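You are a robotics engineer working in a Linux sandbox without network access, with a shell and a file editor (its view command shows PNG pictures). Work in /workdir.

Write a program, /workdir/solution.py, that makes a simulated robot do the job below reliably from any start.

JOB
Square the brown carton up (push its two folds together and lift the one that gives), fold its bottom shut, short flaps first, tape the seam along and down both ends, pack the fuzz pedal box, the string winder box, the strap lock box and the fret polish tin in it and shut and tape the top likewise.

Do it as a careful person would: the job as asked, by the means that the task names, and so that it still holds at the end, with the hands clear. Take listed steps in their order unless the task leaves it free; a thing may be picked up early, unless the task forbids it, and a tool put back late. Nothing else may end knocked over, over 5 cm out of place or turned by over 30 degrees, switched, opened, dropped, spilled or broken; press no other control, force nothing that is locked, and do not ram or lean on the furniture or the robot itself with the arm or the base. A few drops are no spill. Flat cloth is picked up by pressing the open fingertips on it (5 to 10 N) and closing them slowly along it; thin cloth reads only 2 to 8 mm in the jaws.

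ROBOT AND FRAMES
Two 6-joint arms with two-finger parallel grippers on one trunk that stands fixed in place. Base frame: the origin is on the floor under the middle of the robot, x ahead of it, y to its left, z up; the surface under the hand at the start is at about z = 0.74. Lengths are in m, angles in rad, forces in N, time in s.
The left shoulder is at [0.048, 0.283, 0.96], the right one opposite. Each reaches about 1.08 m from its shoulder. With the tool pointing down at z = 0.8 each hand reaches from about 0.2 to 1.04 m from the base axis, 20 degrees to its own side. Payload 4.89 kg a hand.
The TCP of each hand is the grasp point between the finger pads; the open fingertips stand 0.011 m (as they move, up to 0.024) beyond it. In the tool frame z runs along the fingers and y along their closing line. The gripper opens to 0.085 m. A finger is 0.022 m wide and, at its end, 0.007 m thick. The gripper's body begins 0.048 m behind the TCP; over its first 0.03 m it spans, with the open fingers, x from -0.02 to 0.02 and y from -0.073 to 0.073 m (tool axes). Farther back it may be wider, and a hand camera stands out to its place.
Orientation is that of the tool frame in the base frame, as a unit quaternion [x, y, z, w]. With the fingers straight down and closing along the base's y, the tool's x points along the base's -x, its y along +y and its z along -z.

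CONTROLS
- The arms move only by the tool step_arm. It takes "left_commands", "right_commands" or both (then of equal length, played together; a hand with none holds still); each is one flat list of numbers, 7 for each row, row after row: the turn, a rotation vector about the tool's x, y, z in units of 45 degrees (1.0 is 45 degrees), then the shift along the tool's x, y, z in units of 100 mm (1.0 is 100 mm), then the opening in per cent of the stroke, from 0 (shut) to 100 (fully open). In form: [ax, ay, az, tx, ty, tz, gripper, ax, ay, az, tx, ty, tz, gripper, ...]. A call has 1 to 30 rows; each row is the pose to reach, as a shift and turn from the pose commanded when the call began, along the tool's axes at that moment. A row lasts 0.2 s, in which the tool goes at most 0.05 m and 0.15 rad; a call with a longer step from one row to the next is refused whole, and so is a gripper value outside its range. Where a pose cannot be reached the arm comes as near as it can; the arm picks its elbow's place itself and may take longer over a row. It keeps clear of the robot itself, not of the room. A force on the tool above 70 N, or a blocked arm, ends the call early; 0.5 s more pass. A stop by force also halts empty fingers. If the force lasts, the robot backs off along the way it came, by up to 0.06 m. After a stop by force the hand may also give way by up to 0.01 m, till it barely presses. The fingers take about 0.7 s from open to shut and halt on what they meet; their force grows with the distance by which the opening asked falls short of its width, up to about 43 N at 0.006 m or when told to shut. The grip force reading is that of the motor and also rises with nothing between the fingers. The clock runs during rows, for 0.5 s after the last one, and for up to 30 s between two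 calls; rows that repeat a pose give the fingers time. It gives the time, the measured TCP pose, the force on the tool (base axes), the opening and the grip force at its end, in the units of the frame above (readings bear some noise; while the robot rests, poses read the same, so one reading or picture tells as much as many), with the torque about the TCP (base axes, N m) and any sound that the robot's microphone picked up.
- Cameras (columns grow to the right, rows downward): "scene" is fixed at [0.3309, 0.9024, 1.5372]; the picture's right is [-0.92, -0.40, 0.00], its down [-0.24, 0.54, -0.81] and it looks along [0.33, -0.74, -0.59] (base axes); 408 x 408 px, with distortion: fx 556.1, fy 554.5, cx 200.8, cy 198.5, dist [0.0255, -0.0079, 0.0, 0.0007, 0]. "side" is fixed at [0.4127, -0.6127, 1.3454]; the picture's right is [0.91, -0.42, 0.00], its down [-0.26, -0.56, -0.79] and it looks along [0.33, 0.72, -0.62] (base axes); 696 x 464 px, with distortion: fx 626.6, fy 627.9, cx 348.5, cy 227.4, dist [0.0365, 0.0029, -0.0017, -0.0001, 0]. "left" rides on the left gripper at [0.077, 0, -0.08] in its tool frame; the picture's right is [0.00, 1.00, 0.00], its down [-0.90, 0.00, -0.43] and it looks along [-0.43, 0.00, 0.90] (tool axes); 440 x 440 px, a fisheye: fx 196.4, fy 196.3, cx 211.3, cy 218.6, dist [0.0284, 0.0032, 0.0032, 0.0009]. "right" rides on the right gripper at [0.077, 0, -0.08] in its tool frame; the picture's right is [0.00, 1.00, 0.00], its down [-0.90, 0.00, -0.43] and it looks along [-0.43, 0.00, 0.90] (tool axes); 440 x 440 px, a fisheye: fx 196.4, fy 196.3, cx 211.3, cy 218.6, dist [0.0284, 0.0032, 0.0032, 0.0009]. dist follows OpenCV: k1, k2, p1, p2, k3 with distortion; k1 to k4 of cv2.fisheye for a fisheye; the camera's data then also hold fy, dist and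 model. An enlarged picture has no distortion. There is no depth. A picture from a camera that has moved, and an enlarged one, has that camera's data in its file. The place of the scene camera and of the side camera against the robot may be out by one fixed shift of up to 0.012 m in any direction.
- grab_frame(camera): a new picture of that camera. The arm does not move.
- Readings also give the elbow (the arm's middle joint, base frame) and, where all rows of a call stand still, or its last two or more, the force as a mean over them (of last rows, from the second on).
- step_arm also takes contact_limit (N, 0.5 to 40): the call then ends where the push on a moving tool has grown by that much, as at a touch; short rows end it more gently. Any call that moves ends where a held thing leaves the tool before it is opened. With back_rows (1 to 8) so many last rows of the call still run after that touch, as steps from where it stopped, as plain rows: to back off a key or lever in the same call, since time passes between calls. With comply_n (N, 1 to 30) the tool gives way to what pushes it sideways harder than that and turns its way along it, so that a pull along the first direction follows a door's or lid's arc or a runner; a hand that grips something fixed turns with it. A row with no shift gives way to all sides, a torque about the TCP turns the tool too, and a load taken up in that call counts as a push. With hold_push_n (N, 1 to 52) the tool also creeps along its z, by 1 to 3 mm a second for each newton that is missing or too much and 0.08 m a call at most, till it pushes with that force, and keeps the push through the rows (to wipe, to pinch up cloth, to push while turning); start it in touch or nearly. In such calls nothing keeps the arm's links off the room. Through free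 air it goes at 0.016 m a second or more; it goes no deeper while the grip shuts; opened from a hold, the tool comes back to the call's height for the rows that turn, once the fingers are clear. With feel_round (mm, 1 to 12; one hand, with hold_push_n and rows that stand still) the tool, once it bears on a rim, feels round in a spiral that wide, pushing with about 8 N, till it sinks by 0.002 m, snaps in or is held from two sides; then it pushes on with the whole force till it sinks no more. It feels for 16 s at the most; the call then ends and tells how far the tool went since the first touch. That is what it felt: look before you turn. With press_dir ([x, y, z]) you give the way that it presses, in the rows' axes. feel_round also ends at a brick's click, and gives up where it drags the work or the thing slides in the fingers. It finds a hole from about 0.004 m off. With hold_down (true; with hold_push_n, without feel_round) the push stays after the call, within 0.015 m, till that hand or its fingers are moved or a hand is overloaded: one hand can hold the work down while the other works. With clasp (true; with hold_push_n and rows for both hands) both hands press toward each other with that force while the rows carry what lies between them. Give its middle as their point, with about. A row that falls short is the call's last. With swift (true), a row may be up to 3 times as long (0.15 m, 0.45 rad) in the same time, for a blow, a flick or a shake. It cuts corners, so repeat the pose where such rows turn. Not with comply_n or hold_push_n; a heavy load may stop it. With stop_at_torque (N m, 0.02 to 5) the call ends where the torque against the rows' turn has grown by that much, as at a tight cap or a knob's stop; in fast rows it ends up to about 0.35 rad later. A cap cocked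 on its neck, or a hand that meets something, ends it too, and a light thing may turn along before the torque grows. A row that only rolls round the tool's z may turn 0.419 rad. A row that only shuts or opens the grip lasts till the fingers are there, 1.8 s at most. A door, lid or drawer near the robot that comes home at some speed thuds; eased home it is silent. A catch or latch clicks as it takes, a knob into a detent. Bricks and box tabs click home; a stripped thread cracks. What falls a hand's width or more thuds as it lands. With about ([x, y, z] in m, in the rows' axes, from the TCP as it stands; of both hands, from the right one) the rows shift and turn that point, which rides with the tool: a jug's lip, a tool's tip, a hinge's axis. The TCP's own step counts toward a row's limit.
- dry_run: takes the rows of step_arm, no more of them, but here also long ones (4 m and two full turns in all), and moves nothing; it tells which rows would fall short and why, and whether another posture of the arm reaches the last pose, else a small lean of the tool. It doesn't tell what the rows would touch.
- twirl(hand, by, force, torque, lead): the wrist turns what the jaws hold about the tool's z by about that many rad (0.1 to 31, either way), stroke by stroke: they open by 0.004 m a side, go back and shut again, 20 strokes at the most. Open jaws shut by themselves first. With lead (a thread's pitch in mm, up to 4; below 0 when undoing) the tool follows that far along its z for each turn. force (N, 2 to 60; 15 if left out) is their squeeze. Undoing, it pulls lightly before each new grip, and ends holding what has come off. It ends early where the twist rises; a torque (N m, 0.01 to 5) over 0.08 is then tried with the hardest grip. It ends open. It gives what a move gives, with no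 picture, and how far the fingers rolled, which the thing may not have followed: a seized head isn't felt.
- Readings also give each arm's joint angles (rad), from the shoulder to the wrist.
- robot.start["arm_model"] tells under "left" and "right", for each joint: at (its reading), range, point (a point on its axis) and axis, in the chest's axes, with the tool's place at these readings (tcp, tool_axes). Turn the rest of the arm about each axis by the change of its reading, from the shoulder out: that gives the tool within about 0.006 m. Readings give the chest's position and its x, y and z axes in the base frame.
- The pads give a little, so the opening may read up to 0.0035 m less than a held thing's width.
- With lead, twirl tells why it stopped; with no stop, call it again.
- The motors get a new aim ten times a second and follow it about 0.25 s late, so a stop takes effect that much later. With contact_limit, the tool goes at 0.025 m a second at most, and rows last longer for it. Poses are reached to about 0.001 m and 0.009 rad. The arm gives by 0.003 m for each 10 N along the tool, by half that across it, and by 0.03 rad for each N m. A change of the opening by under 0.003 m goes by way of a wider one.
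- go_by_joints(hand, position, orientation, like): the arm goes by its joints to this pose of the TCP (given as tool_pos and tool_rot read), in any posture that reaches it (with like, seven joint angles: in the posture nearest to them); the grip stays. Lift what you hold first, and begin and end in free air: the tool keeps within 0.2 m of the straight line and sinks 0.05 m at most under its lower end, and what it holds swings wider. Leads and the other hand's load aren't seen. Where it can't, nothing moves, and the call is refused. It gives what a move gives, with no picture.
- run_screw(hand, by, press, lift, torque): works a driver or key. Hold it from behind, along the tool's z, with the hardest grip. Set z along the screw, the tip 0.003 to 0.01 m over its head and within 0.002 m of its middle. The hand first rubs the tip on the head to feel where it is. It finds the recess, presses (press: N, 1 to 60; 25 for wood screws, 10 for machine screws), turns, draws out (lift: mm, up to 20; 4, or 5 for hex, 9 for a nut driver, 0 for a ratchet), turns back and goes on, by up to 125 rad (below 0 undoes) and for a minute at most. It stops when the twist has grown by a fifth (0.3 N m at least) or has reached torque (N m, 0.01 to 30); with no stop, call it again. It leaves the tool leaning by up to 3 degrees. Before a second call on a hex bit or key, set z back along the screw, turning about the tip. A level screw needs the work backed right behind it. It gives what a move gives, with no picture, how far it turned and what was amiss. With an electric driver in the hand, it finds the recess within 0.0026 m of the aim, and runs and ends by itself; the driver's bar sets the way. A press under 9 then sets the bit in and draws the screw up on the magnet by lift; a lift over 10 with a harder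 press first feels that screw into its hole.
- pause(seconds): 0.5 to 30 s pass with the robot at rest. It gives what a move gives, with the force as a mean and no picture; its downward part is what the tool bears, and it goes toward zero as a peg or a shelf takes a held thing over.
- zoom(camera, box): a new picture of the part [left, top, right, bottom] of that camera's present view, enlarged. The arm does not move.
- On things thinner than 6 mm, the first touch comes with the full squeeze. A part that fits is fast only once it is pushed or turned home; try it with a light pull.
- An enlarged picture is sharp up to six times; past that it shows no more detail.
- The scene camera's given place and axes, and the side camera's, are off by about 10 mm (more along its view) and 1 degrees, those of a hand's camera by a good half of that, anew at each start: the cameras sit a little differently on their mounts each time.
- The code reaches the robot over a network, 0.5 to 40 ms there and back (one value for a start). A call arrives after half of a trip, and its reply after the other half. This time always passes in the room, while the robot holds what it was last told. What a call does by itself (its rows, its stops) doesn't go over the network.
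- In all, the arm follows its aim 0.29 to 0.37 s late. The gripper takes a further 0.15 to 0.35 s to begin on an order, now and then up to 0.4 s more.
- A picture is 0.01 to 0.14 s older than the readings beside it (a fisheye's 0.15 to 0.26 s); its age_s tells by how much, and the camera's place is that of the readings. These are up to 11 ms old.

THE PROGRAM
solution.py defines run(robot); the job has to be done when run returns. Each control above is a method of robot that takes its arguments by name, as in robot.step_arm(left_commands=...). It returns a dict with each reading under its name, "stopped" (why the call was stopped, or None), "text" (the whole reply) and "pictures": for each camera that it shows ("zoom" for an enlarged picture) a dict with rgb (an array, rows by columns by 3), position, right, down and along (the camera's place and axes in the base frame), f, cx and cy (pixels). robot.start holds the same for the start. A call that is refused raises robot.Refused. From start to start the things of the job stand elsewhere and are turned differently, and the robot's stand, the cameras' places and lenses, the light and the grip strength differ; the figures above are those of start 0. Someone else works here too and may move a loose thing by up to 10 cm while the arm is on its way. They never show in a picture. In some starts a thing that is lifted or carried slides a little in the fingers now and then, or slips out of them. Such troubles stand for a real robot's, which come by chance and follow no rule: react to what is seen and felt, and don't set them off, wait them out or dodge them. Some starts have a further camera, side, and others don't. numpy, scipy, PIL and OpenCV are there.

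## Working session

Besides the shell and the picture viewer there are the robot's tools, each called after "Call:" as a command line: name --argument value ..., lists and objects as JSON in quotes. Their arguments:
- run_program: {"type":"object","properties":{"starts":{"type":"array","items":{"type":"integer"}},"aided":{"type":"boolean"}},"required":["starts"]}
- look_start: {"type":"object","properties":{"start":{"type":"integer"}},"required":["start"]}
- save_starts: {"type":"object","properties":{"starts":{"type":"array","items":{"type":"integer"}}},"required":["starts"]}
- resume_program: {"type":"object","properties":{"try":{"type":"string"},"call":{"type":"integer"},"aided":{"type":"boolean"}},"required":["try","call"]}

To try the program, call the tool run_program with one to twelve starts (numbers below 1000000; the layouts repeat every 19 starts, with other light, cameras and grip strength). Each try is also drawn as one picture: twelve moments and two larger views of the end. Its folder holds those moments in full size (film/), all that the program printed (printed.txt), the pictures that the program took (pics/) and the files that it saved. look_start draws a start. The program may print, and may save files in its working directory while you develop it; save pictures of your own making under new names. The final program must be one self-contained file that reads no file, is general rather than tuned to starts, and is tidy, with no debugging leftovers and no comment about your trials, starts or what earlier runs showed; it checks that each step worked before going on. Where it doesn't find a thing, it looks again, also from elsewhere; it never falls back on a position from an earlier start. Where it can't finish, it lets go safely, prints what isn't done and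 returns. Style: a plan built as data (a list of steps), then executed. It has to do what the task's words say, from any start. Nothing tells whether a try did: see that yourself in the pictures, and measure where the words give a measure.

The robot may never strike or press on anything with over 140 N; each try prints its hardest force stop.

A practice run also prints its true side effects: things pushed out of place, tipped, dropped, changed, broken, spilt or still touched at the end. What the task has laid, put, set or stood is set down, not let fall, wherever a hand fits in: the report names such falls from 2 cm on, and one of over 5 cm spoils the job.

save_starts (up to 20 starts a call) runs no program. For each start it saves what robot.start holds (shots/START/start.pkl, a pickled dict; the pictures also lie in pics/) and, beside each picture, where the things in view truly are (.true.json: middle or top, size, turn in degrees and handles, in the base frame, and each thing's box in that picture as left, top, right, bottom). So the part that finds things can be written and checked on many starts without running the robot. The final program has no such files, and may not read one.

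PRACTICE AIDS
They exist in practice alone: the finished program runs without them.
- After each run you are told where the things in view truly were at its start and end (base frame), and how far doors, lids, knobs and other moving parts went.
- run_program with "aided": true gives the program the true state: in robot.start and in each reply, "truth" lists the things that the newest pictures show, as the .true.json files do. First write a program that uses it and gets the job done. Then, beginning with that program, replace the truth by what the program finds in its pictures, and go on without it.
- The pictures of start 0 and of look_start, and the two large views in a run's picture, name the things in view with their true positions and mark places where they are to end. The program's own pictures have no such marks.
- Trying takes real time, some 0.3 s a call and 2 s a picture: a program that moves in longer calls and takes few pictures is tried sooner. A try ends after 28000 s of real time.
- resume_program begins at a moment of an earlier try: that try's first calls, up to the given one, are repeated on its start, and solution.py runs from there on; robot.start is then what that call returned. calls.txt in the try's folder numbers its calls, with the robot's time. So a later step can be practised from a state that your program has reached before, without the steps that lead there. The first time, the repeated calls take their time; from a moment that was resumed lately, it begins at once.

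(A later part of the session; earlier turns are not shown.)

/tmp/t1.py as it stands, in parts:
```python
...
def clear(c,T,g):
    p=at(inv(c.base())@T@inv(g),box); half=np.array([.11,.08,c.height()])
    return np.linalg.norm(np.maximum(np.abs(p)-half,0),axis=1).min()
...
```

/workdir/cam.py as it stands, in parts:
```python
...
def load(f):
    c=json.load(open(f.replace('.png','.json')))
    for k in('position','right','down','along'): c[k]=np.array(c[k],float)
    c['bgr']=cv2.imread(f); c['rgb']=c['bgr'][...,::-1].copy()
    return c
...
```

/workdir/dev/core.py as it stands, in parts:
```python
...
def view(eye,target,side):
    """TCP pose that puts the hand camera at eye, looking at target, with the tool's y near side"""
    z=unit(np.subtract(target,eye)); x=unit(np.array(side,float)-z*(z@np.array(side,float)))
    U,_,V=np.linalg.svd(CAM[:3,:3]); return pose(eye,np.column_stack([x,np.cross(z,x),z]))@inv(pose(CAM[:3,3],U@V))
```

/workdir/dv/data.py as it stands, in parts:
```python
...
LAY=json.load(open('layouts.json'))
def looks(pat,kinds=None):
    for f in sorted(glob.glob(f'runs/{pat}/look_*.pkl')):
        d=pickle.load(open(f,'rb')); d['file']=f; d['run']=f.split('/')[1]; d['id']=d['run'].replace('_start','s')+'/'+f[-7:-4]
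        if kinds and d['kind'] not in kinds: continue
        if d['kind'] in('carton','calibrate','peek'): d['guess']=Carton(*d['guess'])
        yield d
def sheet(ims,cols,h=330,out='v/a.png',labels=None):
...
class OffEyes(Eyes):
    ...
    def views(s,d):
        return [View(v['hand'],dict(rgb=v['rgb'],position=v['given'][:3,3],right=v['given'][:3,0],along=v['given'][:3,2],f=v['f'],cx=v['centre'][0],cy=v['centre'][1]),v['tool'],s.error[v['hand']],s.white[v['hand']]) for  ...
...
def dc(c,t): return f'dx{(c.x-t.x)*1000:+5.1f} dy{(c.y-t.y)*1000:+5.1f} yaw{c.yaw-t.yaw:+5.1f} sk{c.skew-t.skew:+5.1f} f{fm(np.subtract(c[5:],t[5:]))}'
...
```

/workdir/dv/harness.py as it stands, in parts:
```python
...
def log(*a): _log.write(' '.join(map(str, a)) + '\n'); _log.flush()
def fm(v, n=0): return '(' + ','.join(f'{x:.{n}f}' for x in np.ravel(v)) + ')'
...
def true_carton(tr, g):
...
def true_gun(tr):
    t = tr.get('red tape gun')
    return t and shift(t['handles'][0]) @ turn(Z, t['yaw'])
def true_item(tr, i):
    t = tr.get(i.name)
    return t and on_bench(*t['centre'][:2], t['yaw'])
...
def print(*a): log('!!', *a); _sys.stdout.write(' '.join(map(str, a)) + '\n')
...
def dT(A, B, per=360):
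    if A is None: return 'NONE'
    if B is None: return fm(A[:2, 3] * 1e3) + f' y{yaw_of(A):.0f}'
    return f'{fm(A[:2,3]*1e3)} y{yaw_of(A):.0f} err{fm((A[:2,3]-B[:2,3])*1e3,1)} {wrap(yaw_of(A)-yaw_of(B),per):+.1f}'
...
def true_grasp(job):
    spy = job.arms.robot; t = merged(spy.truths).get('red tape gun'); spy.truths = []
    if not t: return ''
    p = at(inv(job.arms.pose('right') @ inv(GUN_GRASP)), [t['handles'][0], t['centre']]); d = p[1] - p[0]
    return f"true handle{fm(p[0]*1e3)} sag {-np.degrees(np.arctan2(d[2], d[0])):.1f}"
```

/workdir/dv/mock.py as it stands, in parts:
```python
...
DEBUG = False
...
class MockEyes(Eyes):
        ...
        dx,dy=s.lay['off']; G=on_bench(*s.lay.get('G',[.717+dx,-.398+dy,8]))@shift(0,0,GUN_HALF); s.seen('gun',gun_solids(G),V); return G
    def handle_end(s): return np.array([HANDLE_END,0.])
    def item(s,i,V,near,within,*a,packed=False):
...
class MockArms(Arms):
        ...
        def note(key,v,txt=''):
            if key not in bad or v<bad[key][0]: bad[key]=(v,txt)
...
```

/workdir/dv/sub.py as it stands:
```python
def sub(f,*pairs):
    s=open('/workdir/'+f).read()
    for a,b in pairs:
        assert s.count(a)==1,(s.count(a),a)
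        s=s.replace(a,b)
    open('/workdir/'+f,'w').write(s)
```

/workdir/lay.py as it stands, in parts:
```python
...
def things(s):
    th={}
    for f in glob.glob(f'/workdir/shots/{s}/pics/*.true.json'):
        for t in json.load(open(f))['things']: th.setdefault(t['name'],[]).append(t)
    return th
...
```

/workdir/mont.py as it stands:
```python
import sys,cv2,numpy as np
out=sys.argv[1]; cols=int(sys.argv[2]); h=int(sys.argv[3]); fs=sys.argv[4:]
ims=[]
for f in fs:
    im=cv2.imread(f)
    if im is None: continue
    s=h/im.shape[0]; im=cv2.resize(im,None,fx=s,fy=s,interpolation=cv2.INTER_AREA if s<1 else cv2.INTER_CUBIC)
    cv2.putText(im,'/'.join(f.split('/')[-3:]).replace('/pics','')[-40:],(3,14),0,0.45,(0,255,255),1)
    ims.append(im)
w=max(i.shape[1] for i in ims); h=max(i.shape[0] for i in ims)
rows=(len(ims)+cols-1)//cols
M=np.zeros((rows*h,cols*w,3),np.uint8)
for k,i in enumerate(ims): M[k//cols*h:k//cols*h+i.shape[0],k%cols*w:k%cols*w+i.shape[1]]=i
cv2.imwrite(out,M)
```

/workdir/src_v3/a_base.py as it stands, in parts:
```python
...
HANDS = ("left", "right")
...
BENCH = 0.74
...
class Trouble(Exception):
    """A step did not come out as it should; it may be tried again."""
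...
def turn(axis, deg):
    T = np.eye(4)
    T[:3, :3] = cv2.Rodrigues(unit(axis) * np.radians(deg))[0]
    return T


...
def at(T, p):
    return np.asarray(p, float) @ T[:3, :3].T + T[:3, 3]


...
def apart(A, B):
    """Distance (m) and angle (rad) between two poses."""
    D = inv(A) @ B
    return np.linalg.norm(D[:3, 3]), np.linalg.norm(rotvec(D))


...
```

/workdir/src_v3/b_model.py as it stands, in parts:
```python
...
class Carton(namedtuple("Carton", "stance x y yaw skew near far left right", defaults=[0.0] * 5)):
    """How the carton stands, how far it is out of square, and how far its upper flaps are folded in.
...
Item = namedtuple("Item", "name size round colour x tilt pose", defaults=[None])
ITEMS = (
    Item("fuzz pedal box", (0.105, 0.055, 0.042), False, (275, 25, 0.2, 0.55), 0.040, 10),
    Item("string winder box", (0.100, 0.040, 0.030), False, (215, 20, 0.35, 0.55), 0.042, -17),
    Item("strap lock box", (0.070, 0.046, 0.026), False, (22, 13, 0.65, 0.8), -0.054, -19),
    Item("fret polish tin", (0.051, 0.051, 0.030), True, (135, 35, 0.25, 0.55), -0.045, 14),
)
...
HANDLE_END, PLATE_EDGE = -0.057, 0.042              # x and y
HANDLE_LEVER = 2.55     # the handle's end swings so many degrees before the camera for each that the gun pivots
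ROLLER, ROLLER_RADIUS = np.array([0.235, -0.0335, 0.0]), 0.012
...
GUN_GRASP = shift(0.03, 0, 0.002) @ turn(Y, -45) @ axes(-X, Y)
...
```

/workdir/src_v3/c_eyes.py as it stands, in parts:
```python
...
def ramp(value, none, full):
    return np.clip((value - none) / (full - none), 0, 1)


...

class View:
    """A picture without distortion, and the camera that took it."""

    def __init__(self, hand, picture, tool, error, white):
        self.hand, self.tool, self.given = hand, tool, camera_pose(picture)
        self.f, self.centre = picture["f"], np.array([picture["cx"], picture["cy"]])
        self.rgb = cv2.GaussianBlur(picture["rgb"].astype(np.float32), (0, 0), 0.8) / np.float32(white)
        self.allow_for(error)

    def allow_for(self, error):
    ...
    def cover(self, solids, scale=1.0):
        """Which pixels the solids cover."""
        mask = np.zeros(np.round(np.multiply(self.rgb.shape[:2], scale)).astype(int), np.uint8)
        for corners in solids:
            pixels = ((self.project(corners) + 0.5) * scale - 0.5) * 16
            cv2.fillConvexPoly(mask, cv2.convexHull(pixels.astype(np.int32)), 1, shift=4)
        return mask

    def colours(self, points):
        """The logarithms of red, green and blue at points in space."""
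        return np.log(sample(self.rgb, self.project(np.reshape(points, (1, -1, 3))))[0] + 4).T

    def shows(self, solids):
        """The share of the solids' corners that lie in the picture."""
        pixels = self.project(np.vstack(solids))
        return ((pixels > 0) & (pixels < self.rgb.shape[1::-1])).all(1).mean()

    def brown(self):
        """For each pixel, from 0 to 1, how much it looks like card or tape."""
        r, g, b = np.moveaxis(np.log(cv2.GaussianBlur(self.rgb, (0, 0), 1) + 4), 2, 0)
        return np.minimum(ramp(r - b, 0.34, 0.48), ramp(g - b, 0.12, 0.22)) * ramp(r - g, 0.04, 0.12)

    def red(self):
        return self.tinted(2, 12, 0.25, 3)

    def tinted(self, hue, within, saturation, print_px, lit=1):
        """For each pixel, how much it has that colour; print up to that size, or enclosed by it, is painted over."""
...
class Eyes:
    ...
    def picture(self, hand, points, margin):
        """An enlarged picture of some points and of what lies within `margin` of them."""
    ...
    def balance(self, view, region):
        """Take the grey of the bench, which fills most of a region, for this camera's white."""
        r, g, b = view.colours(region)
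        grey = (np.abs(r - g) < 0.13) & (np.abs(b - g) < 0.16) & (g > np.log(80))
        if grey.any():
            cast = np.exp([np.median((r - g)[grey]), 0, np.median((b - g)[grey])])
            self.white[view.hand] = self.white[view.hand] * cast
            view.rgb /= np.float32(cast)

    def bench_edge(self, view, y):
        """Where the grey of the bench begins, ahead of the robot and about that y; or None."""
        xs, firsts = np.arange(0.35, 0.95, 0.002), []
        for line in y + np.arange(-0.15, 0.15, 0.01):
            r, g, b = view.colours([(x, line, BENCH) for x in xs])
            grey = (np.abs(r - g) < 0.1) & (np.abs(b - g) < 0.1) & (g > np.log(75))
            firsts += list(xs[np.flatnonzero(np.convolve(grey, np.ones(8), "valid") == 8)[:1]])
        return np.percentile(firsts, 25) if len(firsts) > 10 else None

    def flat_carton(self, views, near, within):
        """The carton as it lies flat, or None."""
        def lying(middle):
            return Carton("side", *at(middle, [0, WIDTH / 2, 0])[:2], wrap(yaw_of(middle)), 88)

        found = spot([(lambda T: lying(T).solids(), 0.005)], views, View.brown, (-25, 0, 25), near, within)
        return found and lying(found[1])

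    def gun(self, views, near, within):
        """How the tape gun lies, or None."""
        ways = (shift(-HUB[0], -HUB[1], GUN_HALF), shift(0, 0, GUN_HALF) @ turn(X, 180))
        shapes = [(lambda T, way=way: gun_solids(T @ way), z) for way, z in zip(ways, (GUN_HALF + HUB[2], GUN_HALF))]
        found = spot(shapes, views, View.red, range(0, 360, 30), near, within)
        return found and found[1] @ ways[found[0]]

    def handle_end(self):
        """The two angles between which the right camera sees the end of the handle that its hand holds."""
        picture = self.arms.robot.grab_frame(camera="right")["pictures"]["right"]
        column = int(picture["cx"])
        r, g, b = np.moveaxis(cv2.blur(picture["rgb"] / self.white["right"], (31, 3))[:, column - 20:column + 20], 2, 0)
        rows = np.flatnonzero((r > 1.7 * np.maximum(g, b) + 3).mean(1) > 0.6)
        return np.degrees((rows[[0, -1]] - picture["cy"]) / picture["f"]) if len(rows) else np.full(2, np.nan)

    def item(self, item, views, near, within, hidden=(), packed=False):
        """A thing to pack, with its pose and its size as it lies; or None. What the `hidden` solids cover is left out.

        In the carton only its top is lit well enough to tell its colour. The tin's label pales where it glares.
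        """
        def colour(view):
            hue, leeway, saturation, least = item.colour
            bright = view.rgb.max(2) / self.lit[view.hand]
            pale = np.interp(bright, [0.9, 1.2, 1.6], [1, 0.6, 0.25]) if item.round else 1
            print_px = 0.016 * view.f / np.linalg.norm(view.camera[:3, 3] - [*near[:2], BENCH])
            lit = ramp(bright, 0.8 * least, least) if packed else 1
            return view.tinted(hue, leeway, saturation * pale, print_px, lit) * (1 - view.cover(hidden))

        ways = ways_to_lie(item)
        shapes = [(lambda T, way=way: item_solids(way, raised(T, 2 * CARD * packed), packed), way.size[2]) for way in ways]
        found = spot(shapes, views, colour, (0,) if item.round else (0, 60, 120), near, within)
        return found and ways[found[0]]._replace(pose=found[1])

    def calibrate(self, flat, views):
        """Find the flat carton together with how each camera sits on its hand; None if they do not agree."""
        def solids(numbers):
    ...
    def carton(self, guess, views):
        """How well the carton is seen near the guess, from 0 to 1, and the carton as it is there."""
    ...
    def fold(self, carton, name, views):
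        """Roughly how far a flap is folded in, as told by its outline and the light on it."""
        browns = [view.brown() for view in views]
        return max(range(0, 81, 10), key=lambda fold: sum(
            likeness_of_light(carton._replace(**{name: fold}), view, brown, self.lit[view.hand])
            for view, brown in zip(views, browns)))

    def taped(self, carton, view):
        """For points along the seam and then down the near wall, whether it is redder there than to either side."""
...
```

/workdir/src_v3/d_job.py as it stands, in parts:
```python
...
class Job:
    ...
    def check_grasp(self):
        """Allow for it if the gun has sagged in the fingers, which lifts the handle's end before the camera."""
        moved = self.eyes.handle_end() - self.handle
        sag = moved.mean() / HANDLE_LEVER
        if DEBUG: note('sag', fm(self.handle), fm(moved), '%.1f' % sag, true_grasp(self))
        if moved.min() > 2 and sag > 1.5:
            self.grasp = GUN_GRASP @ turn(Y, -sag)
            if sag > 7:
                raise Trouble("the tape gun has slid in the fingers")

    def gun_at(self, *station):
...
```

View /workdir/v/a.png

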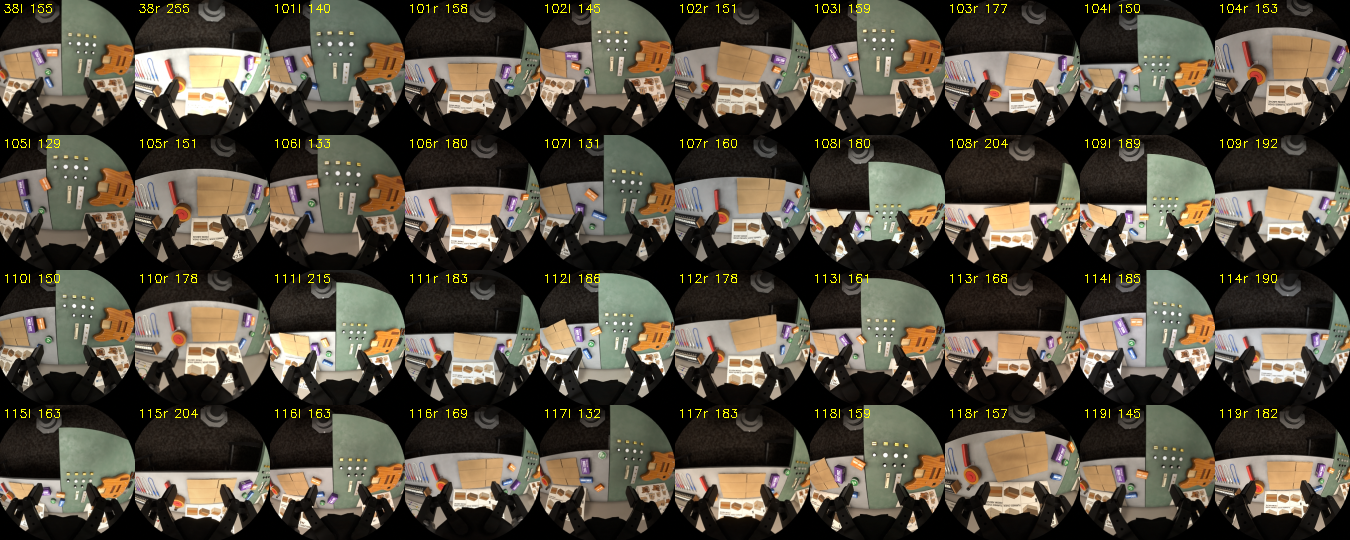

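```bash
cd /workdir && cat > /tmp/e1.py <<'EOF'
exec(open('/workdir/dv/sub.py').read())
sub('src/c_eyes.py',
('''        self.rgb = cv2.GaussianBlur(picture["rgb"].astype(np.float32), (0, 0), 0.8) / np.float32(white)
''','''        self.rgb = restored(cv2.GaussianBlur(picture["rgb"].astype(np.float32), (0, 0), 0.8), np.float32(white))
'''),
('''class View:
''','''def restored(rgb, white):
    """The colours without their cast. Where red is burnt out, it is put as high as it is in brown and orange things."""
    r, g, b = np.moveaxis(rgb / white, 2, 0)
    return np.dstack([np.maximum(r, ramp(rgb[..., 0], 232, 246) * g * ((g + 4) / (b + 4)) ** 0.6), g, b])


class View:
'''),
('''        grey = (np.abs(r - g) < 0.13) & (np.abs(b - g) < 0.16) & (g > np.log(80))
''','''        grey = (np.abs(r - g) < 0.13) & (np.abs(b - g) < 0.16) & (g > np.median(g) - 0.5) & (g < np.log(235))
'''),
('''        xs, firsts = np.arange(0.35, 0.95, 0.002), []
        for line in y + np.arange(-0.15, 0.15, 0.01):
            r, g, b = view.colours([(x, line, BENCH) for x in xs])
            grey = (np.abs(r - g) < 0.1) & (np.abs(b - g) < 0.1) & (g > np.log(75))
            firsts += list(xs[np.flatnonzero(np.convolve(grey, np.ones(8), "valid") == 8)[:1]])
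''','''        xs, lines, firsts = np.arange(0.35, 0.95, 0.002), y + np.arange(-0.15, 0.15, 0.01), []
        r, g, b = view.colours([(x, line, BENCH) for line in lines for x in xs]).reshape(3, len(lines), -1)
        for grey in (np.abs(r - g) < 0.1) & (np.abs(b - g) < 0.1) & (g > np.percentile(g, 80) - 0.8):
            firsts += list(xs[np.flatnonzero(np.convolve(grey, np.ones(8), "valid") == 8)[:1]])
'''))
EOF
python3 /tmp/e1.py
cat > dv/gain.py <<'EOF'
"""gain.py PATTERN LIT: all perception on saved looks, exposed so that card that faces up has that brightness"""
exec(open('/workdir/dv/data.py').read())
pat,want=sys.argv[1],float(sys.argv[2]); stats={}; bad=[]
def rec(kind,d,ok,val,msg=''):
    stats.setdefault(kind,[]).append(val)
    if not ok: bad.append(f"{kind} {d['id']} {msg}")
for run in sorted(glob.glob(f'runs/{pat}')):
    L=list(looks(run[5:])); lit=next((d['lit'] for d in L if d['lit']),None) or dict(left=146,right=223); white=None; n=0
    gain={h:want/lit[h] if want else 1 for h in HANDS}
    for d in L:
        for v in d['views']: v['rgb']=np.clip(v['rgb']*gain[v['hand']],0,255).astype(np.uint8)
        first=white is None
        d['white']=dict.fromkeys(HANDS,np.ones(3)) if first else white; d['lit']={h:min(lit[h]*gain[h],255) for h in HANDS}
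        e=OffEyes(d); V=e.views(d); tr=d['truth']; k=d['kind']; NOTES.clear()
        if first:
            for v in V: e.balance(v,[(x,y,BENCH) for x in np.arange(0.6,0.9,0.005) for y in np.arange(-0.5,0.1,0.005)])
            white=e.white; c=e.flat_carton(V,(0.75,-0.2),0.4); rec('flat',d,c,float(NOTES[-1].split()[1])); G=e.gun(V,(0.85,-0.45),0.4); rec('gun0',d,G is not None,float(NOTES[-1].split()[1]))
            if G is not None:
                x=e.bench_edge(V[1],G[1,3]+.05) or 0; true=.6+LAY[str(int(run.split('start')[1])%19)]['off'][0]; rec('edge',d,abs(x-true)<.02,(x-true)*1e3,f'{x}')
        elif k=='calibrate':
            c=e.calibrate(d['guess'],V[-6:]); rec('cal',d,c,float(NOTES[-1].split()[1]),NOTES[-1])
        elif k=='carton':
            V=[v for v in V[-2:] if apart(v.tool,d['views'][-1]['tool'])[0]<1e-6 or v.hand!=V[-1].hand]
            share,c=e.carton(d['guess'],V); t=true_carton(tr,c)
            if t and np.hypot(t.x-d['guess'].x,t.y-d['guess'].y)<.05:
                err=np.hypot(c.x-t.x,c.y-t.y)*1e3; rec('carton',d,share>.5 and err<5,share,f'{share:.2f} {dc(c,t)}'); rec('cerr',d,True,err)
                g=d['guess']
                if g[5:]==(90,)*4 and len(V)==1: cov=e.taped(c,V[0]); rec('taped',d,cov[:20].mean()>.85 and cov[20:].mean()>.6,cov.mean(),NOTES[-1])
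                elif g.left==52: f=[e.fold(c,n,V) for n in HANDS]; rec('long',d,min(f)>30,min(f),str(f))
                elif 61 in g[5:]: f=e.fold(c,'near' if g.near==61 else 'far',V); rec('short',d,f>50,f,str(f))
        elif k=='gun':
            G=e.gun(V[-1:],at(d['guess'],[.07,0,0]),.3); T=true_gun(tr); rec('gun',d,G is not None and apart(G,T)[0]<.006,float(NOTES[-1].split()[1]),dT(G,T))
        elif k=='bench':
            for i in ITEMS:
                T=true_item(tr,i); s=e.item(i,V[-2:],T[:3,3],.3,d['carton'] and Carton(*d['carton']).solids()); rec('find',d,s and np.linalg.norm((s.pose-T)[:2,3])<.006,float(NOTES[-1].split()[1]),i.name+dT(s and s.pose,T,180))
        elif k in('item','inside'):
            i=Item(*d['item']); i=[j for j in ITEMS if j.name==i.name][0]; T=true_item(tr,i)
            if T is None: continue
            s=e.item(i,V[-1:],T[:3,3],.13,() if k=='inside' else Carton(*d['carton']).solids(),packed=k=='inside')
            rec(k,d,s and np.linalg.norm((s.pose-T)[:2,3])<.006,float(NOTES[-1].split()[1]),i.name+NOTES[-1]+dT(s and s.pose,T,180))
print('LIT',want,'; '.join(f'{k} n{len(v)} {np.min(v):.2f}/{np.median(v):.2f}/{np.max(v):.2f}' for k,v in stats.items()))
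print('\n'.join(bad[:int(sys.argv[3]) if len(sys.argv)>3 else 25]),len(bad))
EOF
python3 -c "
import json;print(list(json.load(open('layouts.json')).items())[:1] if isinstance(json.load(open('layouts.json')),dict) else 'list')" | cut -c1-200
(timeout 560 python3 dv/gain.py '055_start[235][2168]' 235 > /tmp/g1.txt 2>&1 & timeout 560 python3 dv/gain.py '055_start[235][2168]' 70 > /tmp/g2.txt 2>&1; wait); cat /tmp/g1.txt /tmp/g2.txt | cut -c1-520
```

```text
list
Traceback (most recent call last):
  File "/workdir/dv/gain.py", line 19, in <module>
    x=e.bench_edge(V[1],G[1,3]+.05) or 0; true=.6+LAY[str(int(run.split('start')[1])%19)]['off'][0]; rec('edge',d,abs(x-true)<.02,(x-true)*1e3,f'{x}')
                                                  ~~~^^^^^^^^^^^^^^^^^^^^^^^^^^^^^^^^^^^^
TypeError: list indices must be integers or slices, not str
Traceback (most recent call last):
  File "/workdir/dv/gain.py", line 19, in <module>
    x=e.bench_edge(V[1],G[1,3]+.05) or 0; true=.6+LAY[str(int(run.split('start')[1])%19)]['off'][0]; rec('edge',d,abs(x-true)<.02,(x-true)*1e3,f'{x}')
                                                  ~~~^^^^^^^^^^^^^^^^^^^^^^^^^^^^^^^^^^^^
TypeError: list indices must be integers or slices, not str
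```

```bash
cd /workdir && sed -i "s/LAY\[str(int(run.split('start')\[1\])%19)\]/LAY[int(run.split('start')[1])%19]/" dv/gain.py; export OMP_NUM_THREADS=1; (timeout 560 python3 dv/gain.py '055_start[235][2168]' 235 > /tmp/g1.txt 2>&1 & timeout 560 python3 dv/gain.py '055_start[235][2168]' 70 > /tmp/g2.txt 2>&1; wait); cat /tmp/g1.txt /tmp/g2.txt | cut -c1-520
```

```text
LIT 235.0 flat n5 0.74/0.80/0.87; gun0 n5 0.80/0.82/0.90; edge n5 -8.00/-3.50/10.00; cal n7 0.87/0.90/0.93; carton n95 0.24/0.74/0.81; cerr n95 0.15/0.71/2.04; short n16 60.00/60.00/60.00; long n8 60.00/60.00/60.00; gun n8 0.54/0.76/0.78; taped n8 0.77/0.98/1.00; find n16 0.00/0.78/0.95; item n36 0.00/0.81/0.96; inside n30 0.00/0.84/0.96
carton 055s22/051 0.37 dx -0.7 dy +0.2 yaw +0.3 sk +0.2 f(0,0,-0,0)
carton 055s22/142 0.41 dx -0.7 dy -0.2 yaw +0.2 sk -0.3 f(0,0,-0,-0)
find 055s22/182 fret polish tinNONE
item 055s22/271 fret polish tinspot 0.35 0 (0.35)NONE
taped 055s22/366 taped ######################....
item 055s26/266 fret polish tinspot 0.37 0 (0.37)NONE
taped 055s26/361 taped ####################......
carton 055s51/039 0.40 dx -0.7 dy +0.8 yaw -0.0 sk +0.2 f(0,0,-0,0)
carton 055s51/154 0.24 dx +0.2 dy -0.7 yaw +0.2 sk +0.2 f(0,0,-0,-0)
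carton 055s51/169 0.31 dx -0.3 dy +0.5 yaw +0.1 sk +0.0 f(0,-0,-3,-0)
inside 055s51/208 fuzz pedal boxspot 0.47 0 (0.47,0.44)(738,29) y109 err(-33.2,13.8) +89.5
inside 055s51/210 fuzz pedal boxspot 0.13 0 (0.13,0.16)NONE
inside 055s51/212 fuzz pedal boxspot 0.34 0 (0.34,0.00)NONE
carton 055s52/143 0.26 dx -0.3 dy -1.7 yaw -0.1 sk -0.3 f(0,0,-0,-0)
item 055s52/222 string winder boxspot 0.00 0 (0.00,0.00)NONE
inside 055s52/231 string winder boxspot 0.00 0 (0.00,0.00)NONE
inside 055s52/233 string winder boxspot 0.00 0 (0.00,0.00)NONE
inside 055s52/235 string winder boxspot 0.00 0 (0.00,0.00)NONE
item 055s52/239 string winder boxspot 0.00 0 (0.00,0.00)NONE 19
LIT 70.0 flat n5 0.83/0.87/0.90; gun0 n5 0.82/0.88/0.92; edge n5 -8.00/-4.00/10.00; cal n7 0.66/0.91/0.96; carton n95 0.64/0.78/0.90; cerr n95 0.06/0.72/2.29; short n16 60.00/60.00/60.00; long n8 60.00/60.00/60.00; gun n8 0.63/0.88/0.92; taped n8 0.88/1.00/1.00; find n16 0.54/0.75/0.94; item n36 0.00/0.76/0.96; inside n30 0.00/0.85/0.96
item 055s22/221 string winder boxspot 0.65 0 (0.65,0.39)(814,62) y-90 err(-1.2,-13.9) +0.2
item 055s22/271 fret polish tinspot 0.27 0 (0.27)NONE
taped 055s22/366 taped #######################...
item 055s26/190 fuzz pedal boxspot 0.53 0 (0.53,0.27)(630,139) y82 err(-2.2,-19.6) -0.4
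item 055s26/236 strap lock boxspot 0.60 0 (0.60,0.19)(715,157) y71 err(-2.3,-8.4) -0.6
item 055s26/266 fret polish tinspot 0.21 0 (0.21)NONE
taped 055s26/361 taped #######################...
cal 055s38/022 calibrate 0.70 (3,2,-5,7,1,-5,-3,-2,11,-5,3,-2)
cal 055s38/041 calibrate 0.75 (3,1,-5,4,3,-8,-0,-2,11,-3,-2,-8)
cal 055s38/060 calibrate 0.66 (3,2,-5,8,2,-3,-0,-3,10,-10,-6,-1)
inside 055s51/208 fuzz pedal boxspot 0.43 0 (0.43,0.42)NONE
inside 055s51/210 fuzz pedal boxspot 0.12 0 (0.12,0.17)NONE
inside 055s51/212 fuzz pedal boxspot 0.29 0 (0.29,0.00)NONE
item 055s51/217 fuzz pedal boxspot 0.58 0 (0.58,0.22)(752,9) y19 err(-18.9,-6.5) -0.2
item 055s51/295 fret polish tinspot 0.32 0 (0.32)NONE
item 055s52/222 string winder boxspot 0.00 0 (0.00,0.00)NONE
inside 055s52/231 string winder boxspot 0.00 0 (0.00,0.00)NONE
inside 055s52/233 string winder boxspot 0.00 0 (0.00,0.00)NONE
inside 055s52/235 string winder boxspot 0.00 0 (0.00,0.00)NONE
item 055s52/239 string winder boxspot 0.00 0 (0.00,0.00)NONE 20
```

```bash
cd /workdir && grep -h "taped " runs/055*/log.txt | sort | uniq -c; grep -h -B1 "SEEN item" runs/055*/log.txt | grep -v "^--" | paste - - | awk '{print $2, $0}' | grep -E "err\((-?[0-9.]+,-?([4-9]|[0-9][0-9])\.|-?([4-9]|[0-9][0-9])\.)|NONE" | cut -c1-140 | head -20; cat > /tmp/t2.py <<'EOF'
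exec(open('/workdir/dv/data.py').read())
ims=[]
def get(run,n,want):
    d=[d for d in looks(run) if d['id'].endswith(n)][0]; lit=d['lit']
    for v in d['views']: v['rgb']=np.clip(v['rgb']*(want/lit[v['hand']]),0,255).astype(np.uint8)
    d['lit']=dict.fromkeys(HANDS,want); e=OffEyes(d); return d,e,e.views(d)
A=[];B=[]
for run,n in (('055_start22','051'),('055_start51','154'),('055_start52','143')):
    d,e,V=get(run,n,235); v=min(V[-2:],key=lambda v:(v.brown()*v.cover(d['guess'].solids())).sum()/v.cover(d['guess'].solids()).sum())
    A.append(np.clip(v.rgb,0,255).astype(np.uint8)); B.append((v.brown()*255).astype(np.uint8))
for run,n,w in (('055_start22','221',70),('055_start26','190',70),('055_start22','182',235)):
    d,e,V=get(run,n,w); v=V[-1]; i=Item(*d['item']) if 'item' in d else ITEMS[3]
    if 'item' not in d: v=V[-2]
    A.append(np.clip(v.rgb*(2 if w==70 else 1),0,255).astype(np.uint8)); B.append((v.tinted(*i.colour[:3],15)*255).astype(np.uint8))
sheet(A+B,6,220)
EOF
python3 /tmp/t2.py
```

```text
     18       taped ##########################
      1       taped #########################.
      1       taped ########################..
      1       taped #######################...
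      3       taped ######################....
      1       taped #####################.....
      2       taped ##########..........######
      3       taped .#########################
0.37       spot 0.37 0 (0.37)	   SEEN item fret p  NONE z0.755 t0
0.32       spot 0.32 0 (0.32)	   SEEN item fret p  NONE z0.755 t0
0.38       spot 0.38 0 (0.38)	   SEEN item fret p  NONE z0.755 t0
0.30       spot 0.30 0 (0.30)	   SEEN item fret p  NONE z0.755 t0
0.79       spot 0.79 0 (0.79)	   SEEN item fret p  (982,62) y7 err(-14.2,2.2) -29.9 z0.755 t0
0.40       spot 0.40 0 (0.40)	   SEEN item fret p  NONE z0.755 t0
0.00       spot 0.00 0 (0.00,0.00)	   SEEN item string  NONE z0.755 t0
0.00       spot 0.00 0 (0.00,0.00)	   SEEN item string  NONE z0.755 t0
```

View /workdir/v/a.png

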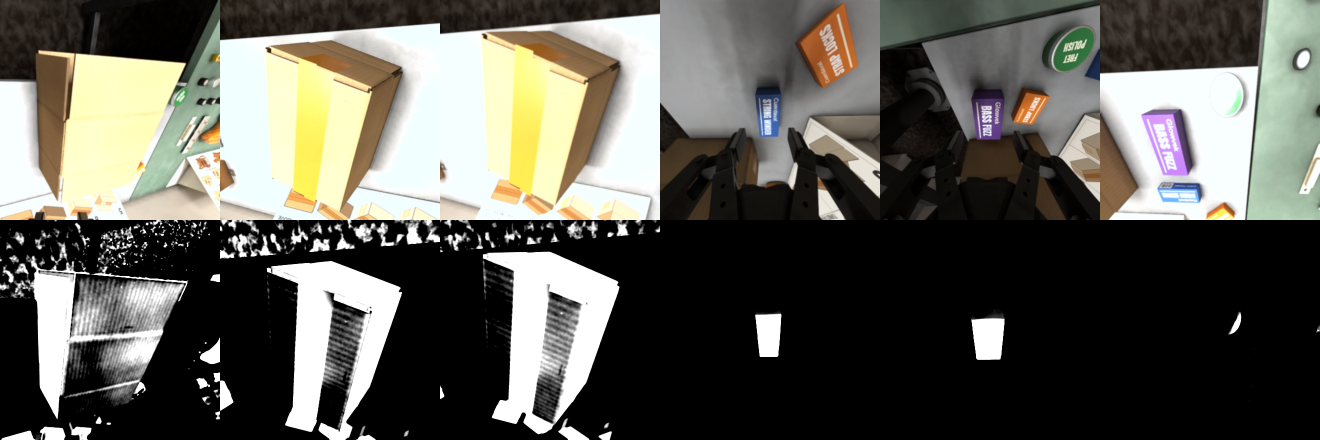

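```bash
cd /workdir && cat > /tmp/e1.py <<'EOF'
exec(open('/workdir/dv/sub.py').read())
sub('src/c_eyes.py',
('''    return np.dstack([np.maximum(r, ramp(rgb[..., 0], 232, 246) * g * ((g + 4) / (b + 4)) ** 0.6), g, b])
''','''    redder = np.interp(np.log((g + 4) / (b + 4)), [0.1, 0.16, 0.4, 1.1], [1, 1.28, 1.28, 1.9]).astype(np.float32)
    return np.dstack([np.maximum(r, ramp(rgb[..., 0], 232, 246) * redder * g), g, b])
'''),
('''        """Take the grey of the bench, which fills most of a region, for this camera's white."""
''','''        """Scale this camera's colours so that the bench, which fills most of a region, comes out a light grey."""
'''),
('''            cast = np.exp([np.median((r - g)[grey]), 0, np.median((b - g)[grey])])
''','''            cast = np.exp([np.median((r - g)[grey]), 0, np.median((b - g)[grey])] + np.median(g[grey])) / 170
'''))
sub('dv/gain.py',("d['lit']={h:min(lit[h]*gain[h],255) for h in HANDS}","d['lit']={h:min(lit[h]*gain[h]*raw[h],255)/d['white'][h][1] for h in HANDS}"),
("    gain={h:want/lit[h] if want else 1 for h in HANDS}","    raw={h:L[-1]['white'][h][1] for h in HANDS}; gain={h:want/lit[h]/raw[h] if want else 1 for h in HANDS}"),
("            if T is None: continue\n","            if T is None or not V[-1].shows([T[None,:3,3]]) or k=='inside' and tr[i.name]['centre'][2]<.7435+i.size[2]/2: continue\n"))
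EOF
python3 /tmp/e1.py; export OMP_NUM_THREADS=1; (timeout 560 python3 dv/gain.py '055_start[235][2168]' 230 > /tmp/g1.txt 2>&1 & timeout 560 python3 dv/gain.py '055_start[235][2168]' 70 > /tmp/g2.txt 2>&1; wait); cat /tmp/g1.txt /tmp/g2.txt | cut -c1-420; grep -E " sag " runs/055_*/log.txt | cut -c10-18,27-90 | sed -n '5,12p'; F=""; for r in 22 30 44 46; do F="$F $(ls runs/055_start$r/pics/*_right.png | grep -v /000 | tail -2)"; done; python3 mont.py v/a.png 8 165 $F
```

```text
LIT 230.0 flat n5 0.80/0.85/0.91; gun0 n5 0.80/0.83/0.88; edge n5 -8.00/-2.00/10.00; cal n7 0.89/0.93/0.95; carton n95 0.54/0.75/0.83; cerr n95 0.10/0.68/2.06; short n16 60.00/60.00/60.00; long n8 60.00/60.00/60.00; gun n8 0.54/0.76/0.79; taped n8 0.77/0.96/1.00; find n16 0.00/0.79/0.95; item n36 0.00/0.82/0.97; inside n24 0.72/0.88/0.96
find 055s22/182 fret polish tinNONE
item 055s22/271 fret polish tinspot 0.38 0 (0.38)NONE
taped 055s22/366 taped ######################....
item 055s26/266 fret polish tinspot 0.39 0 (0.39)NONE
taped 055s26/361 taped ####################......
item 055s52/222 string winder boxspot 0.00 0 (0.00,0.00)NONE
item 055s52/239 string winder boxspot 0.00 0 (0.00,0.00)NONE 7
LIT 70.0 flat n5 0.80/0.86/0.88; gun0 n5 0.82/0.87/0.92; edge n5 -8.00/-2.00/10.00; cal n7 0.68/0.92/0.94; carton n95 0.61/0.77/0.85; cerr n95 0.13/0.70/2.19; short n16 60.00/60.00/60.00; long n8 60.00/60.00/60.00; gun n8 0.63/0.88/0.92; taped n8 0.85/1.00/1.00; find n16 0.73/0.80/0.95; item n36 0.00/0.82/0.97; inside n24 0.74/0.88/0.96
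item 055s22/271 fret polish tinspot 0.39 0 (0.39)NONE
taped 055s22/366 taped ######################....
item 055s26/266 fret polish tinspot 0.39 0 (0.39)NONE
taped 055s26/361 taped #######################...
cal 055s38/022 calibrate 0.72 (3,2,-5,8,-1,-3,-2,-3,10,-7,-2,0)
cal 055s38/041 calibrate 0.74 (3,1,-5,5,4,-9,-0,-1,12,-1,-2,-7)
cal 055s38/060 calibrate 0.68 (3,2,-5,7,1,-5,-1,-2,10,-9,-6,-1)
item 055s52/222 string winder boxspot 0.00 0 (0.00,0.00)NONE
item 055s52/239 string winder boxspot 0.00 0 (0.00,0.00)NONE 9
start30/l     sag (1,42) (-7,-10) -3.3 true handle(2,-0,0) sag 0.6
start30/l     sag (-7,42) (2,-9) -1.4 true handle(3,0,-0) sag -0.2
start42/l     sag (-30,60) (2,3) 0.9 true handle(-1,1,0) sag 1.2
start42/l     sag (-26,58) (4,3) 1.3 true handle(1,0,1) sag 1.4
start44/l     sag (-12,51) (-1,-19) -3.8 true handle(1,-0,-1) sag 0.3
start44/l     sag (-11,52) (-0,-18) -3.5 true handle(1,-0,0) sag 0.4
start46/l     sag (-23,49) (5,-5) -0.1 true handle(4,0,2) sag 3.0
start46/l     sag (-28,47) (10,1) 2.2 true handle(2,-0,0) sag 4.7
```

View /workdir/v/a.png

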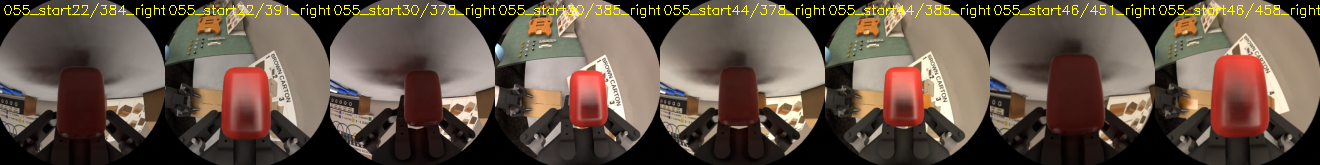

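```bash
cd /workdir && grep -E "put_gu.*g2[0-9]|sag |roller \(0|settle|!!" runs/055_start46/log.txt | cut -c1-100; python3 mont.py v/a.png 4 330 $(ls runs/055_start46/pics/*_right.png | grep -v /000)
```

```text
      sag (-23,49) (5,-5) -0.1 true handle(4,0,2) sag 3.0
      settle (-2.1,-0.0,-0.0)
      settle (0.0,0.0,3.0)
[146] put_gu:382 r(799,-575,801) F(0.3,0.0,-4.2) g22
[147] put_gu:383 r(802,-575,773) F(-0.1,0.5,-3.4) g22
!! pack the fret polish tin: the fret polish tin has been moved
      sag (-28,47) (10,1) 2.2 true handle(2,-0,0) sag 4.7
      settle (-0.6,-0.0,-0.0)
      settle (0.0,0.0,2.0)
[387] put_gu:382 r(802,-574,800) F(0.2,-0.2,-4.4) g22
[388] put_gu:383 r(803,-573,783) F(-0.5,0.1,-3.6) g22
      sag (-21,48) (1,-5) -0.8 true handle(2,0,2) sag 0.5
      settle (-1.2,-0.0,-0.0)
      settle (0.0,0.0,2.1)
[431] put_gu:382 r(800,-573,802) F(0.0,-0.1,-4.4) g22
[432] put_gu:383 r(803,-576,769) F(0.5,-0.5,-2.6) g22
!! The carton is packed, shut and taped.
```

View /workdir/v/a.png

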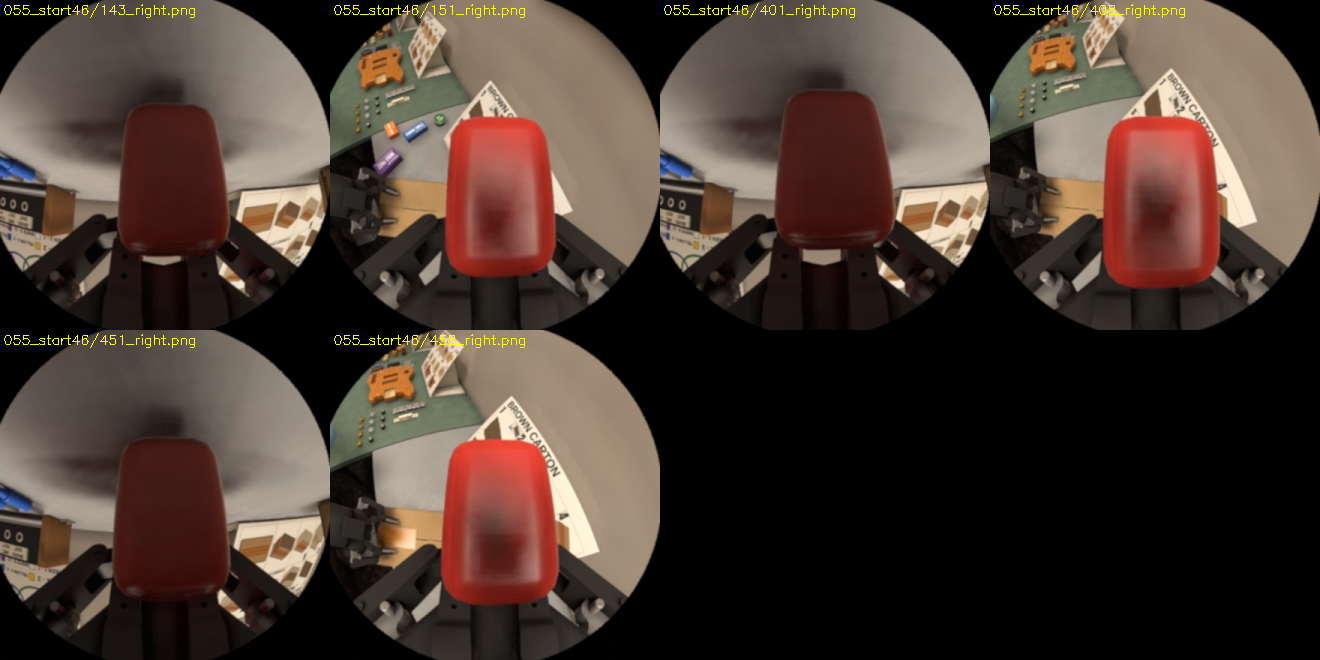

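```bash
cd /workdir && cat > /tmp/t2.py <<'EOF'
exec(open('/workdir/dv/data.py').read())
for run in sorted(glob.glob('runs/05[45]_*')):
    F=[f for f in sorted(glob.glob(run+'/pics/*_right.png')) if '/000' not in f]
    T=[float(l.split()[-1]) for l in open(run+'/log.txt') if l.strip().startswith('sag')]
    if '054' in run: F=F[-2:]
    d=list(looks(run[5:],['gun']))
    if not d: continue
    w=d[0]['white']['right']*d[0]['lit']['right']/133
    out=[]
    for f in F:
        rgb=cv2.imread(f)[...,::-1]
        v=View('right',dict(rgb=rgb,position=[0,0,0],right=X,along=Z,f=196,cx=211,cy=218),np.eye(4),np.eye(4),w)
        n,lab,st,_=cv2.connectedComponentsWithStats((v.red()>.5).astype(np.uint8)); k=1+st[1:,4].argmax()
        rows=np.flatnonzero((lab==k).sum(1)>45); out.append((rows[0],rows[-1],st[k,4]//1000))
    print(run[5:],' | '.join(f'{np.array(a)} d{np.subtract(b,a)[:2]} true {t}' for a,b,t in zip(out[::2],out[1::2],T)))
EOF
python3 /tmp/t2.py
```

```text
054_start21 [ 96 388  43] d[62 30] true 4.5
055_start22 [155 435  35] d[  8 -69] true 0.1 | [147 370  27] d[31  3] true -0.6
055_start26 [123 313  22] d[39  1] true 0.7 | [126 307  20] d[34  2] true 0.1
055_start30 [169 335  19] d[13  1] true 0.6 | [155 337  18] d[33  0] true -0.2
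055_start42 [111 421  60] d[ 9 11] true 1.2 | [127 414  51] d[14 14] true 1.4
055_start44 [165 405  22] d[  9 -74] true 0.3 | [173 360  19] d[  5 -23] true 0.4
055_start46 [136 379  31] d[19 -9] true 3.0 | [119 379  34] d[36  6] true 4.7 | [141 360  33] d[5 7] true 0.5
055_start48 [155 409  23] d[ 33 -65] true 0.4 | [152 334  18] d[39 10] true 1.0
055_start51 [139 362  28] d[  4 -31] true 0.9 | [138 350  26] d[  1 -29] true 0.1
055_start52 [138 412  32] d[ 14 -63] true -0.1 | [127 411  36] d[  9 -62] true -0.2
```

```bash
cd /workdir && python3 - <<'EOF'
s=open('/tmp/t2.py').read()
a=s.index("        v=View(");b=s.index("    print(run")
s=s[:a]+'''        r,g,b=np.moveaxis(cv2.blur(rgb/w,(5,5)),2,0); res=[]
        for K,c in ((1.4,6),(1.6,8),(1.9,10)):
            n,lab,st,_=cv2.connectedComponentsWithStats((r>K*np.maximum(g,b)+c).astype(np.uint8)); k=1+st[1:,4].argmax()
            rows=np.flatnonzero((lab==k).sum(1)>30); res+=[rows[0],rows[-1]]
        out.append(res)
    print(run[5:],' | '.join(f'{a[2]},{a[3]} d{np.subtract(b,a)} T{t}' for a,b,t in zip(out[::2],out[1::2],T)))
'''
open('/tmp/t2.py','w').write(s)
EOF
python3 /tmp/t2.py
```

```text
054_start21 136,389 d[23 27 23 28 18 29] T4.5
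055_start22 165,382 d[ -1 -39  -1 -16 -14   2] T0.1 | 181,387 d[ -1 -41  -2 -15  -4  -2] T-0.6
055_start26 162,311 d[ 2  2  0  3 -1  3] T0.7 | 161,306 d[ 0  3  0  2 -1  3] T0.1
055_start30 185,362 d[ -1 -53  -1 -26  -4   9] T0.6 | 190,362 d[  0 -51  -1 -24  -3  10] T-0.2
055_start42 115,423 d[7 8 6 9 3 9] T1.2 | 131,416 d[12 11 11 11 -1 11] T1.4
055_start44 178,327 d[ -1 -56  -3   3 -11   7] T0.3 | 181,365 d[ -1 -56  -2 -29 -21  11] T0.4
055_start46 140,340 d[16 28 16 29 14 31] T3.0 | 122,331 d[34 51 34 53 33 53] T4.7 | 146,365 d[  2 -15   1   1   0   3] T0.5
055_start48 190,368 d[  0 -46  -1 -25  -2 -12] T0.4 | 187,333 d[  6 -43   5  10   4  16] T1.0
055_start51 143,322 d[  2 -42   1   7  -1  22] T0.9 | 142,318 d[-1  1 -3  2 -7  2] T0.1
055_start52 154,375 d[  0 -50  -1 -27  -3  17] T-0.1 | 139,374 d[ -1 -50  -3 -26 -44  10] T-0.2
```

```bash
cd /workdir && cat > /tmp/e1.py <<'EOF'
exec(open('/workdir/dv/sub.py').read())
s=open('src/c_eyes.py').read()
a=s.index('        """The two angles between'); b=s.index('    def item(self')
open('src/c_eyes.py','w').write(s[:a]+'''        """How far down (degrees) the held gun's handle begins in the right camera, which sits just behind its end."""
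        picture = self.arms.robot.grab_frame(camera="right")["pictures"]["right"]
        r, g, b = np.moveaxis(cv2.blur(picture["rgb"] / self.white["right"], (5, 5)), 2, 0)
        _, patches = cv2.connectedComponents((r > 1.5 * np.maximum(g, b) + 7).astype(np.uint8))
        handle = patches == 1 + np.bincount(patches.ravel(), minlength=2)[1:].argmax()
        return np.degrees((handle.sum(1) > 30).argmax() / picture["f"])

'''+s[b:])
sub('src/d_job.py',
('''        moved = self.eyes.handle_end() - self.handle
        sag = moved.mean() / HANDLE_LEVER
        if DEBUG: note('sag', fm(self.handle), fm(moved), '%.1f' % sag, true_grasp(self))
        if moved.min() > 2 and sag > 1.5:
            self.grasp = GUN_GRASP @ turn(Y, -sag)
            if sag > 7:
                raise Trouble("the tape gun has slid in the fingers")
''','''        sag = (self.eyes.handle_end() - self.handle) / HANDLE_LEVER
        if DEBUG: note('sag', '%.1f' % sag, true_grasp(self))
        if sag > 1:
            self.grasp = GUN_GRASP @ turn(Y, -min(sag, 7))
        if sag > 7:
            raise Trouble("the tape gun has slid in the fingers")
'''))
sub('src/b_model.py',('HANDLE_LEVER = 2.55     #','HANDLE_LEVER = 2.2      #'))
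sub('dv/mock.py',("return np.array([HANDLE_END,0.])","return 0"))
EOF
python3 /tmp/e1.py; python3 dv/sum 055_start46 2>/dev/null | tail -5; cat dv/sum | head -12; grep -A3 -B12 "!! pack" runs/055_start{42,51}/log.txt | grep -E "SEEN|!!" | cut -c6-140;  python3 dv/moved.py '055*' | cut -c1-150
```

```text
#!/bin/bash
# sum RUN: short report for each start
cd /workdir; for d in runs/$1*; do echo "$d $(tail -1 $d/log.txt) $(grep -c '^\[' $d/log.txt) moves"; grep -E "^!!|CRASH" $d/log.txt | grep -v "packed, shut\|Not done" | cut -c1-170
echo "   $(sed -n '/== 4 /,/== 10/p' $d/log.txt | grep -E 'SEEN 0' | awk '{printf "%s ", $6}') end $(grep 'SEEN 0' $d/log.txt | tail -1 | awk '{print $6}') | minshare $(grep 'SEEN 0' $d/log.txt | awk '{print $2}' | sort | head -1) | NONE $(grep -E 'SEEN (item|inside|gun).*NONE' $d/log.txt | awk '{printf "%s-%s ",$2,$3}') | $(grep taped $d/log.txt | grep -v '!!' | grep '\.' | awk '{printf "%s ",$2}')"; done
055_start42/log.txt-   SEEN 0.78 bottom 648,-77 y-1.0 s-1.8 f(-0,0,2,3)  err(+0.2,-0.7) y-1.0 s-0.5 true f(0,-0,1,1) rms0.5 tilt90 
055_start42/log.txt-   SEEN item fuzz p  (652,90) y-18 err(0.4,-0.6) -0.2 z0.761 t0
055_start42/log.txt-   SEEN item fuzz p  (652,90) y-18 err(0.1,-1.1) -0.4 z0.761 t0
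055_start42/log.txt:!! pack the fuzz pedal box: the left hand did not get hold
055_start51/log.txt-   SEEN 0.81 bottom 747,-141 y-0.3 s-1.5 f(-0,1,2,3)  err(-0.3,+0.4) y+0.0 s-0.3 true f(0,0,1,1) rms0.5 tilt90 
055_start51/log.txt-   SEEN item fuzz p  (832,70) y17 err(-0.0,0.2) +0.3 z0.761 t0
055_start51/log.txt-   SEEN item fuzz p  (832,69) y17 err(-0.3,-1.1) +0.3 z0.761 t0
055_start51/log.txt:!! pack the fuzz pedal box: the left hand did not get hold
055s42/210 carton fuzz pedal box 203 (652,91,761) -> (716,82,761) tilt 0
055s46/270 item fret polish tin 267 (914,80,755) -> (996,60,755) tilt 0
055s51/206 carton fuzz pedal box 199 (832,70,761) -> (771,15,761) tilt 0
055s52/222 item string winder box 220 (1003,124,755) -> (1073,165,755) tilt 0
```

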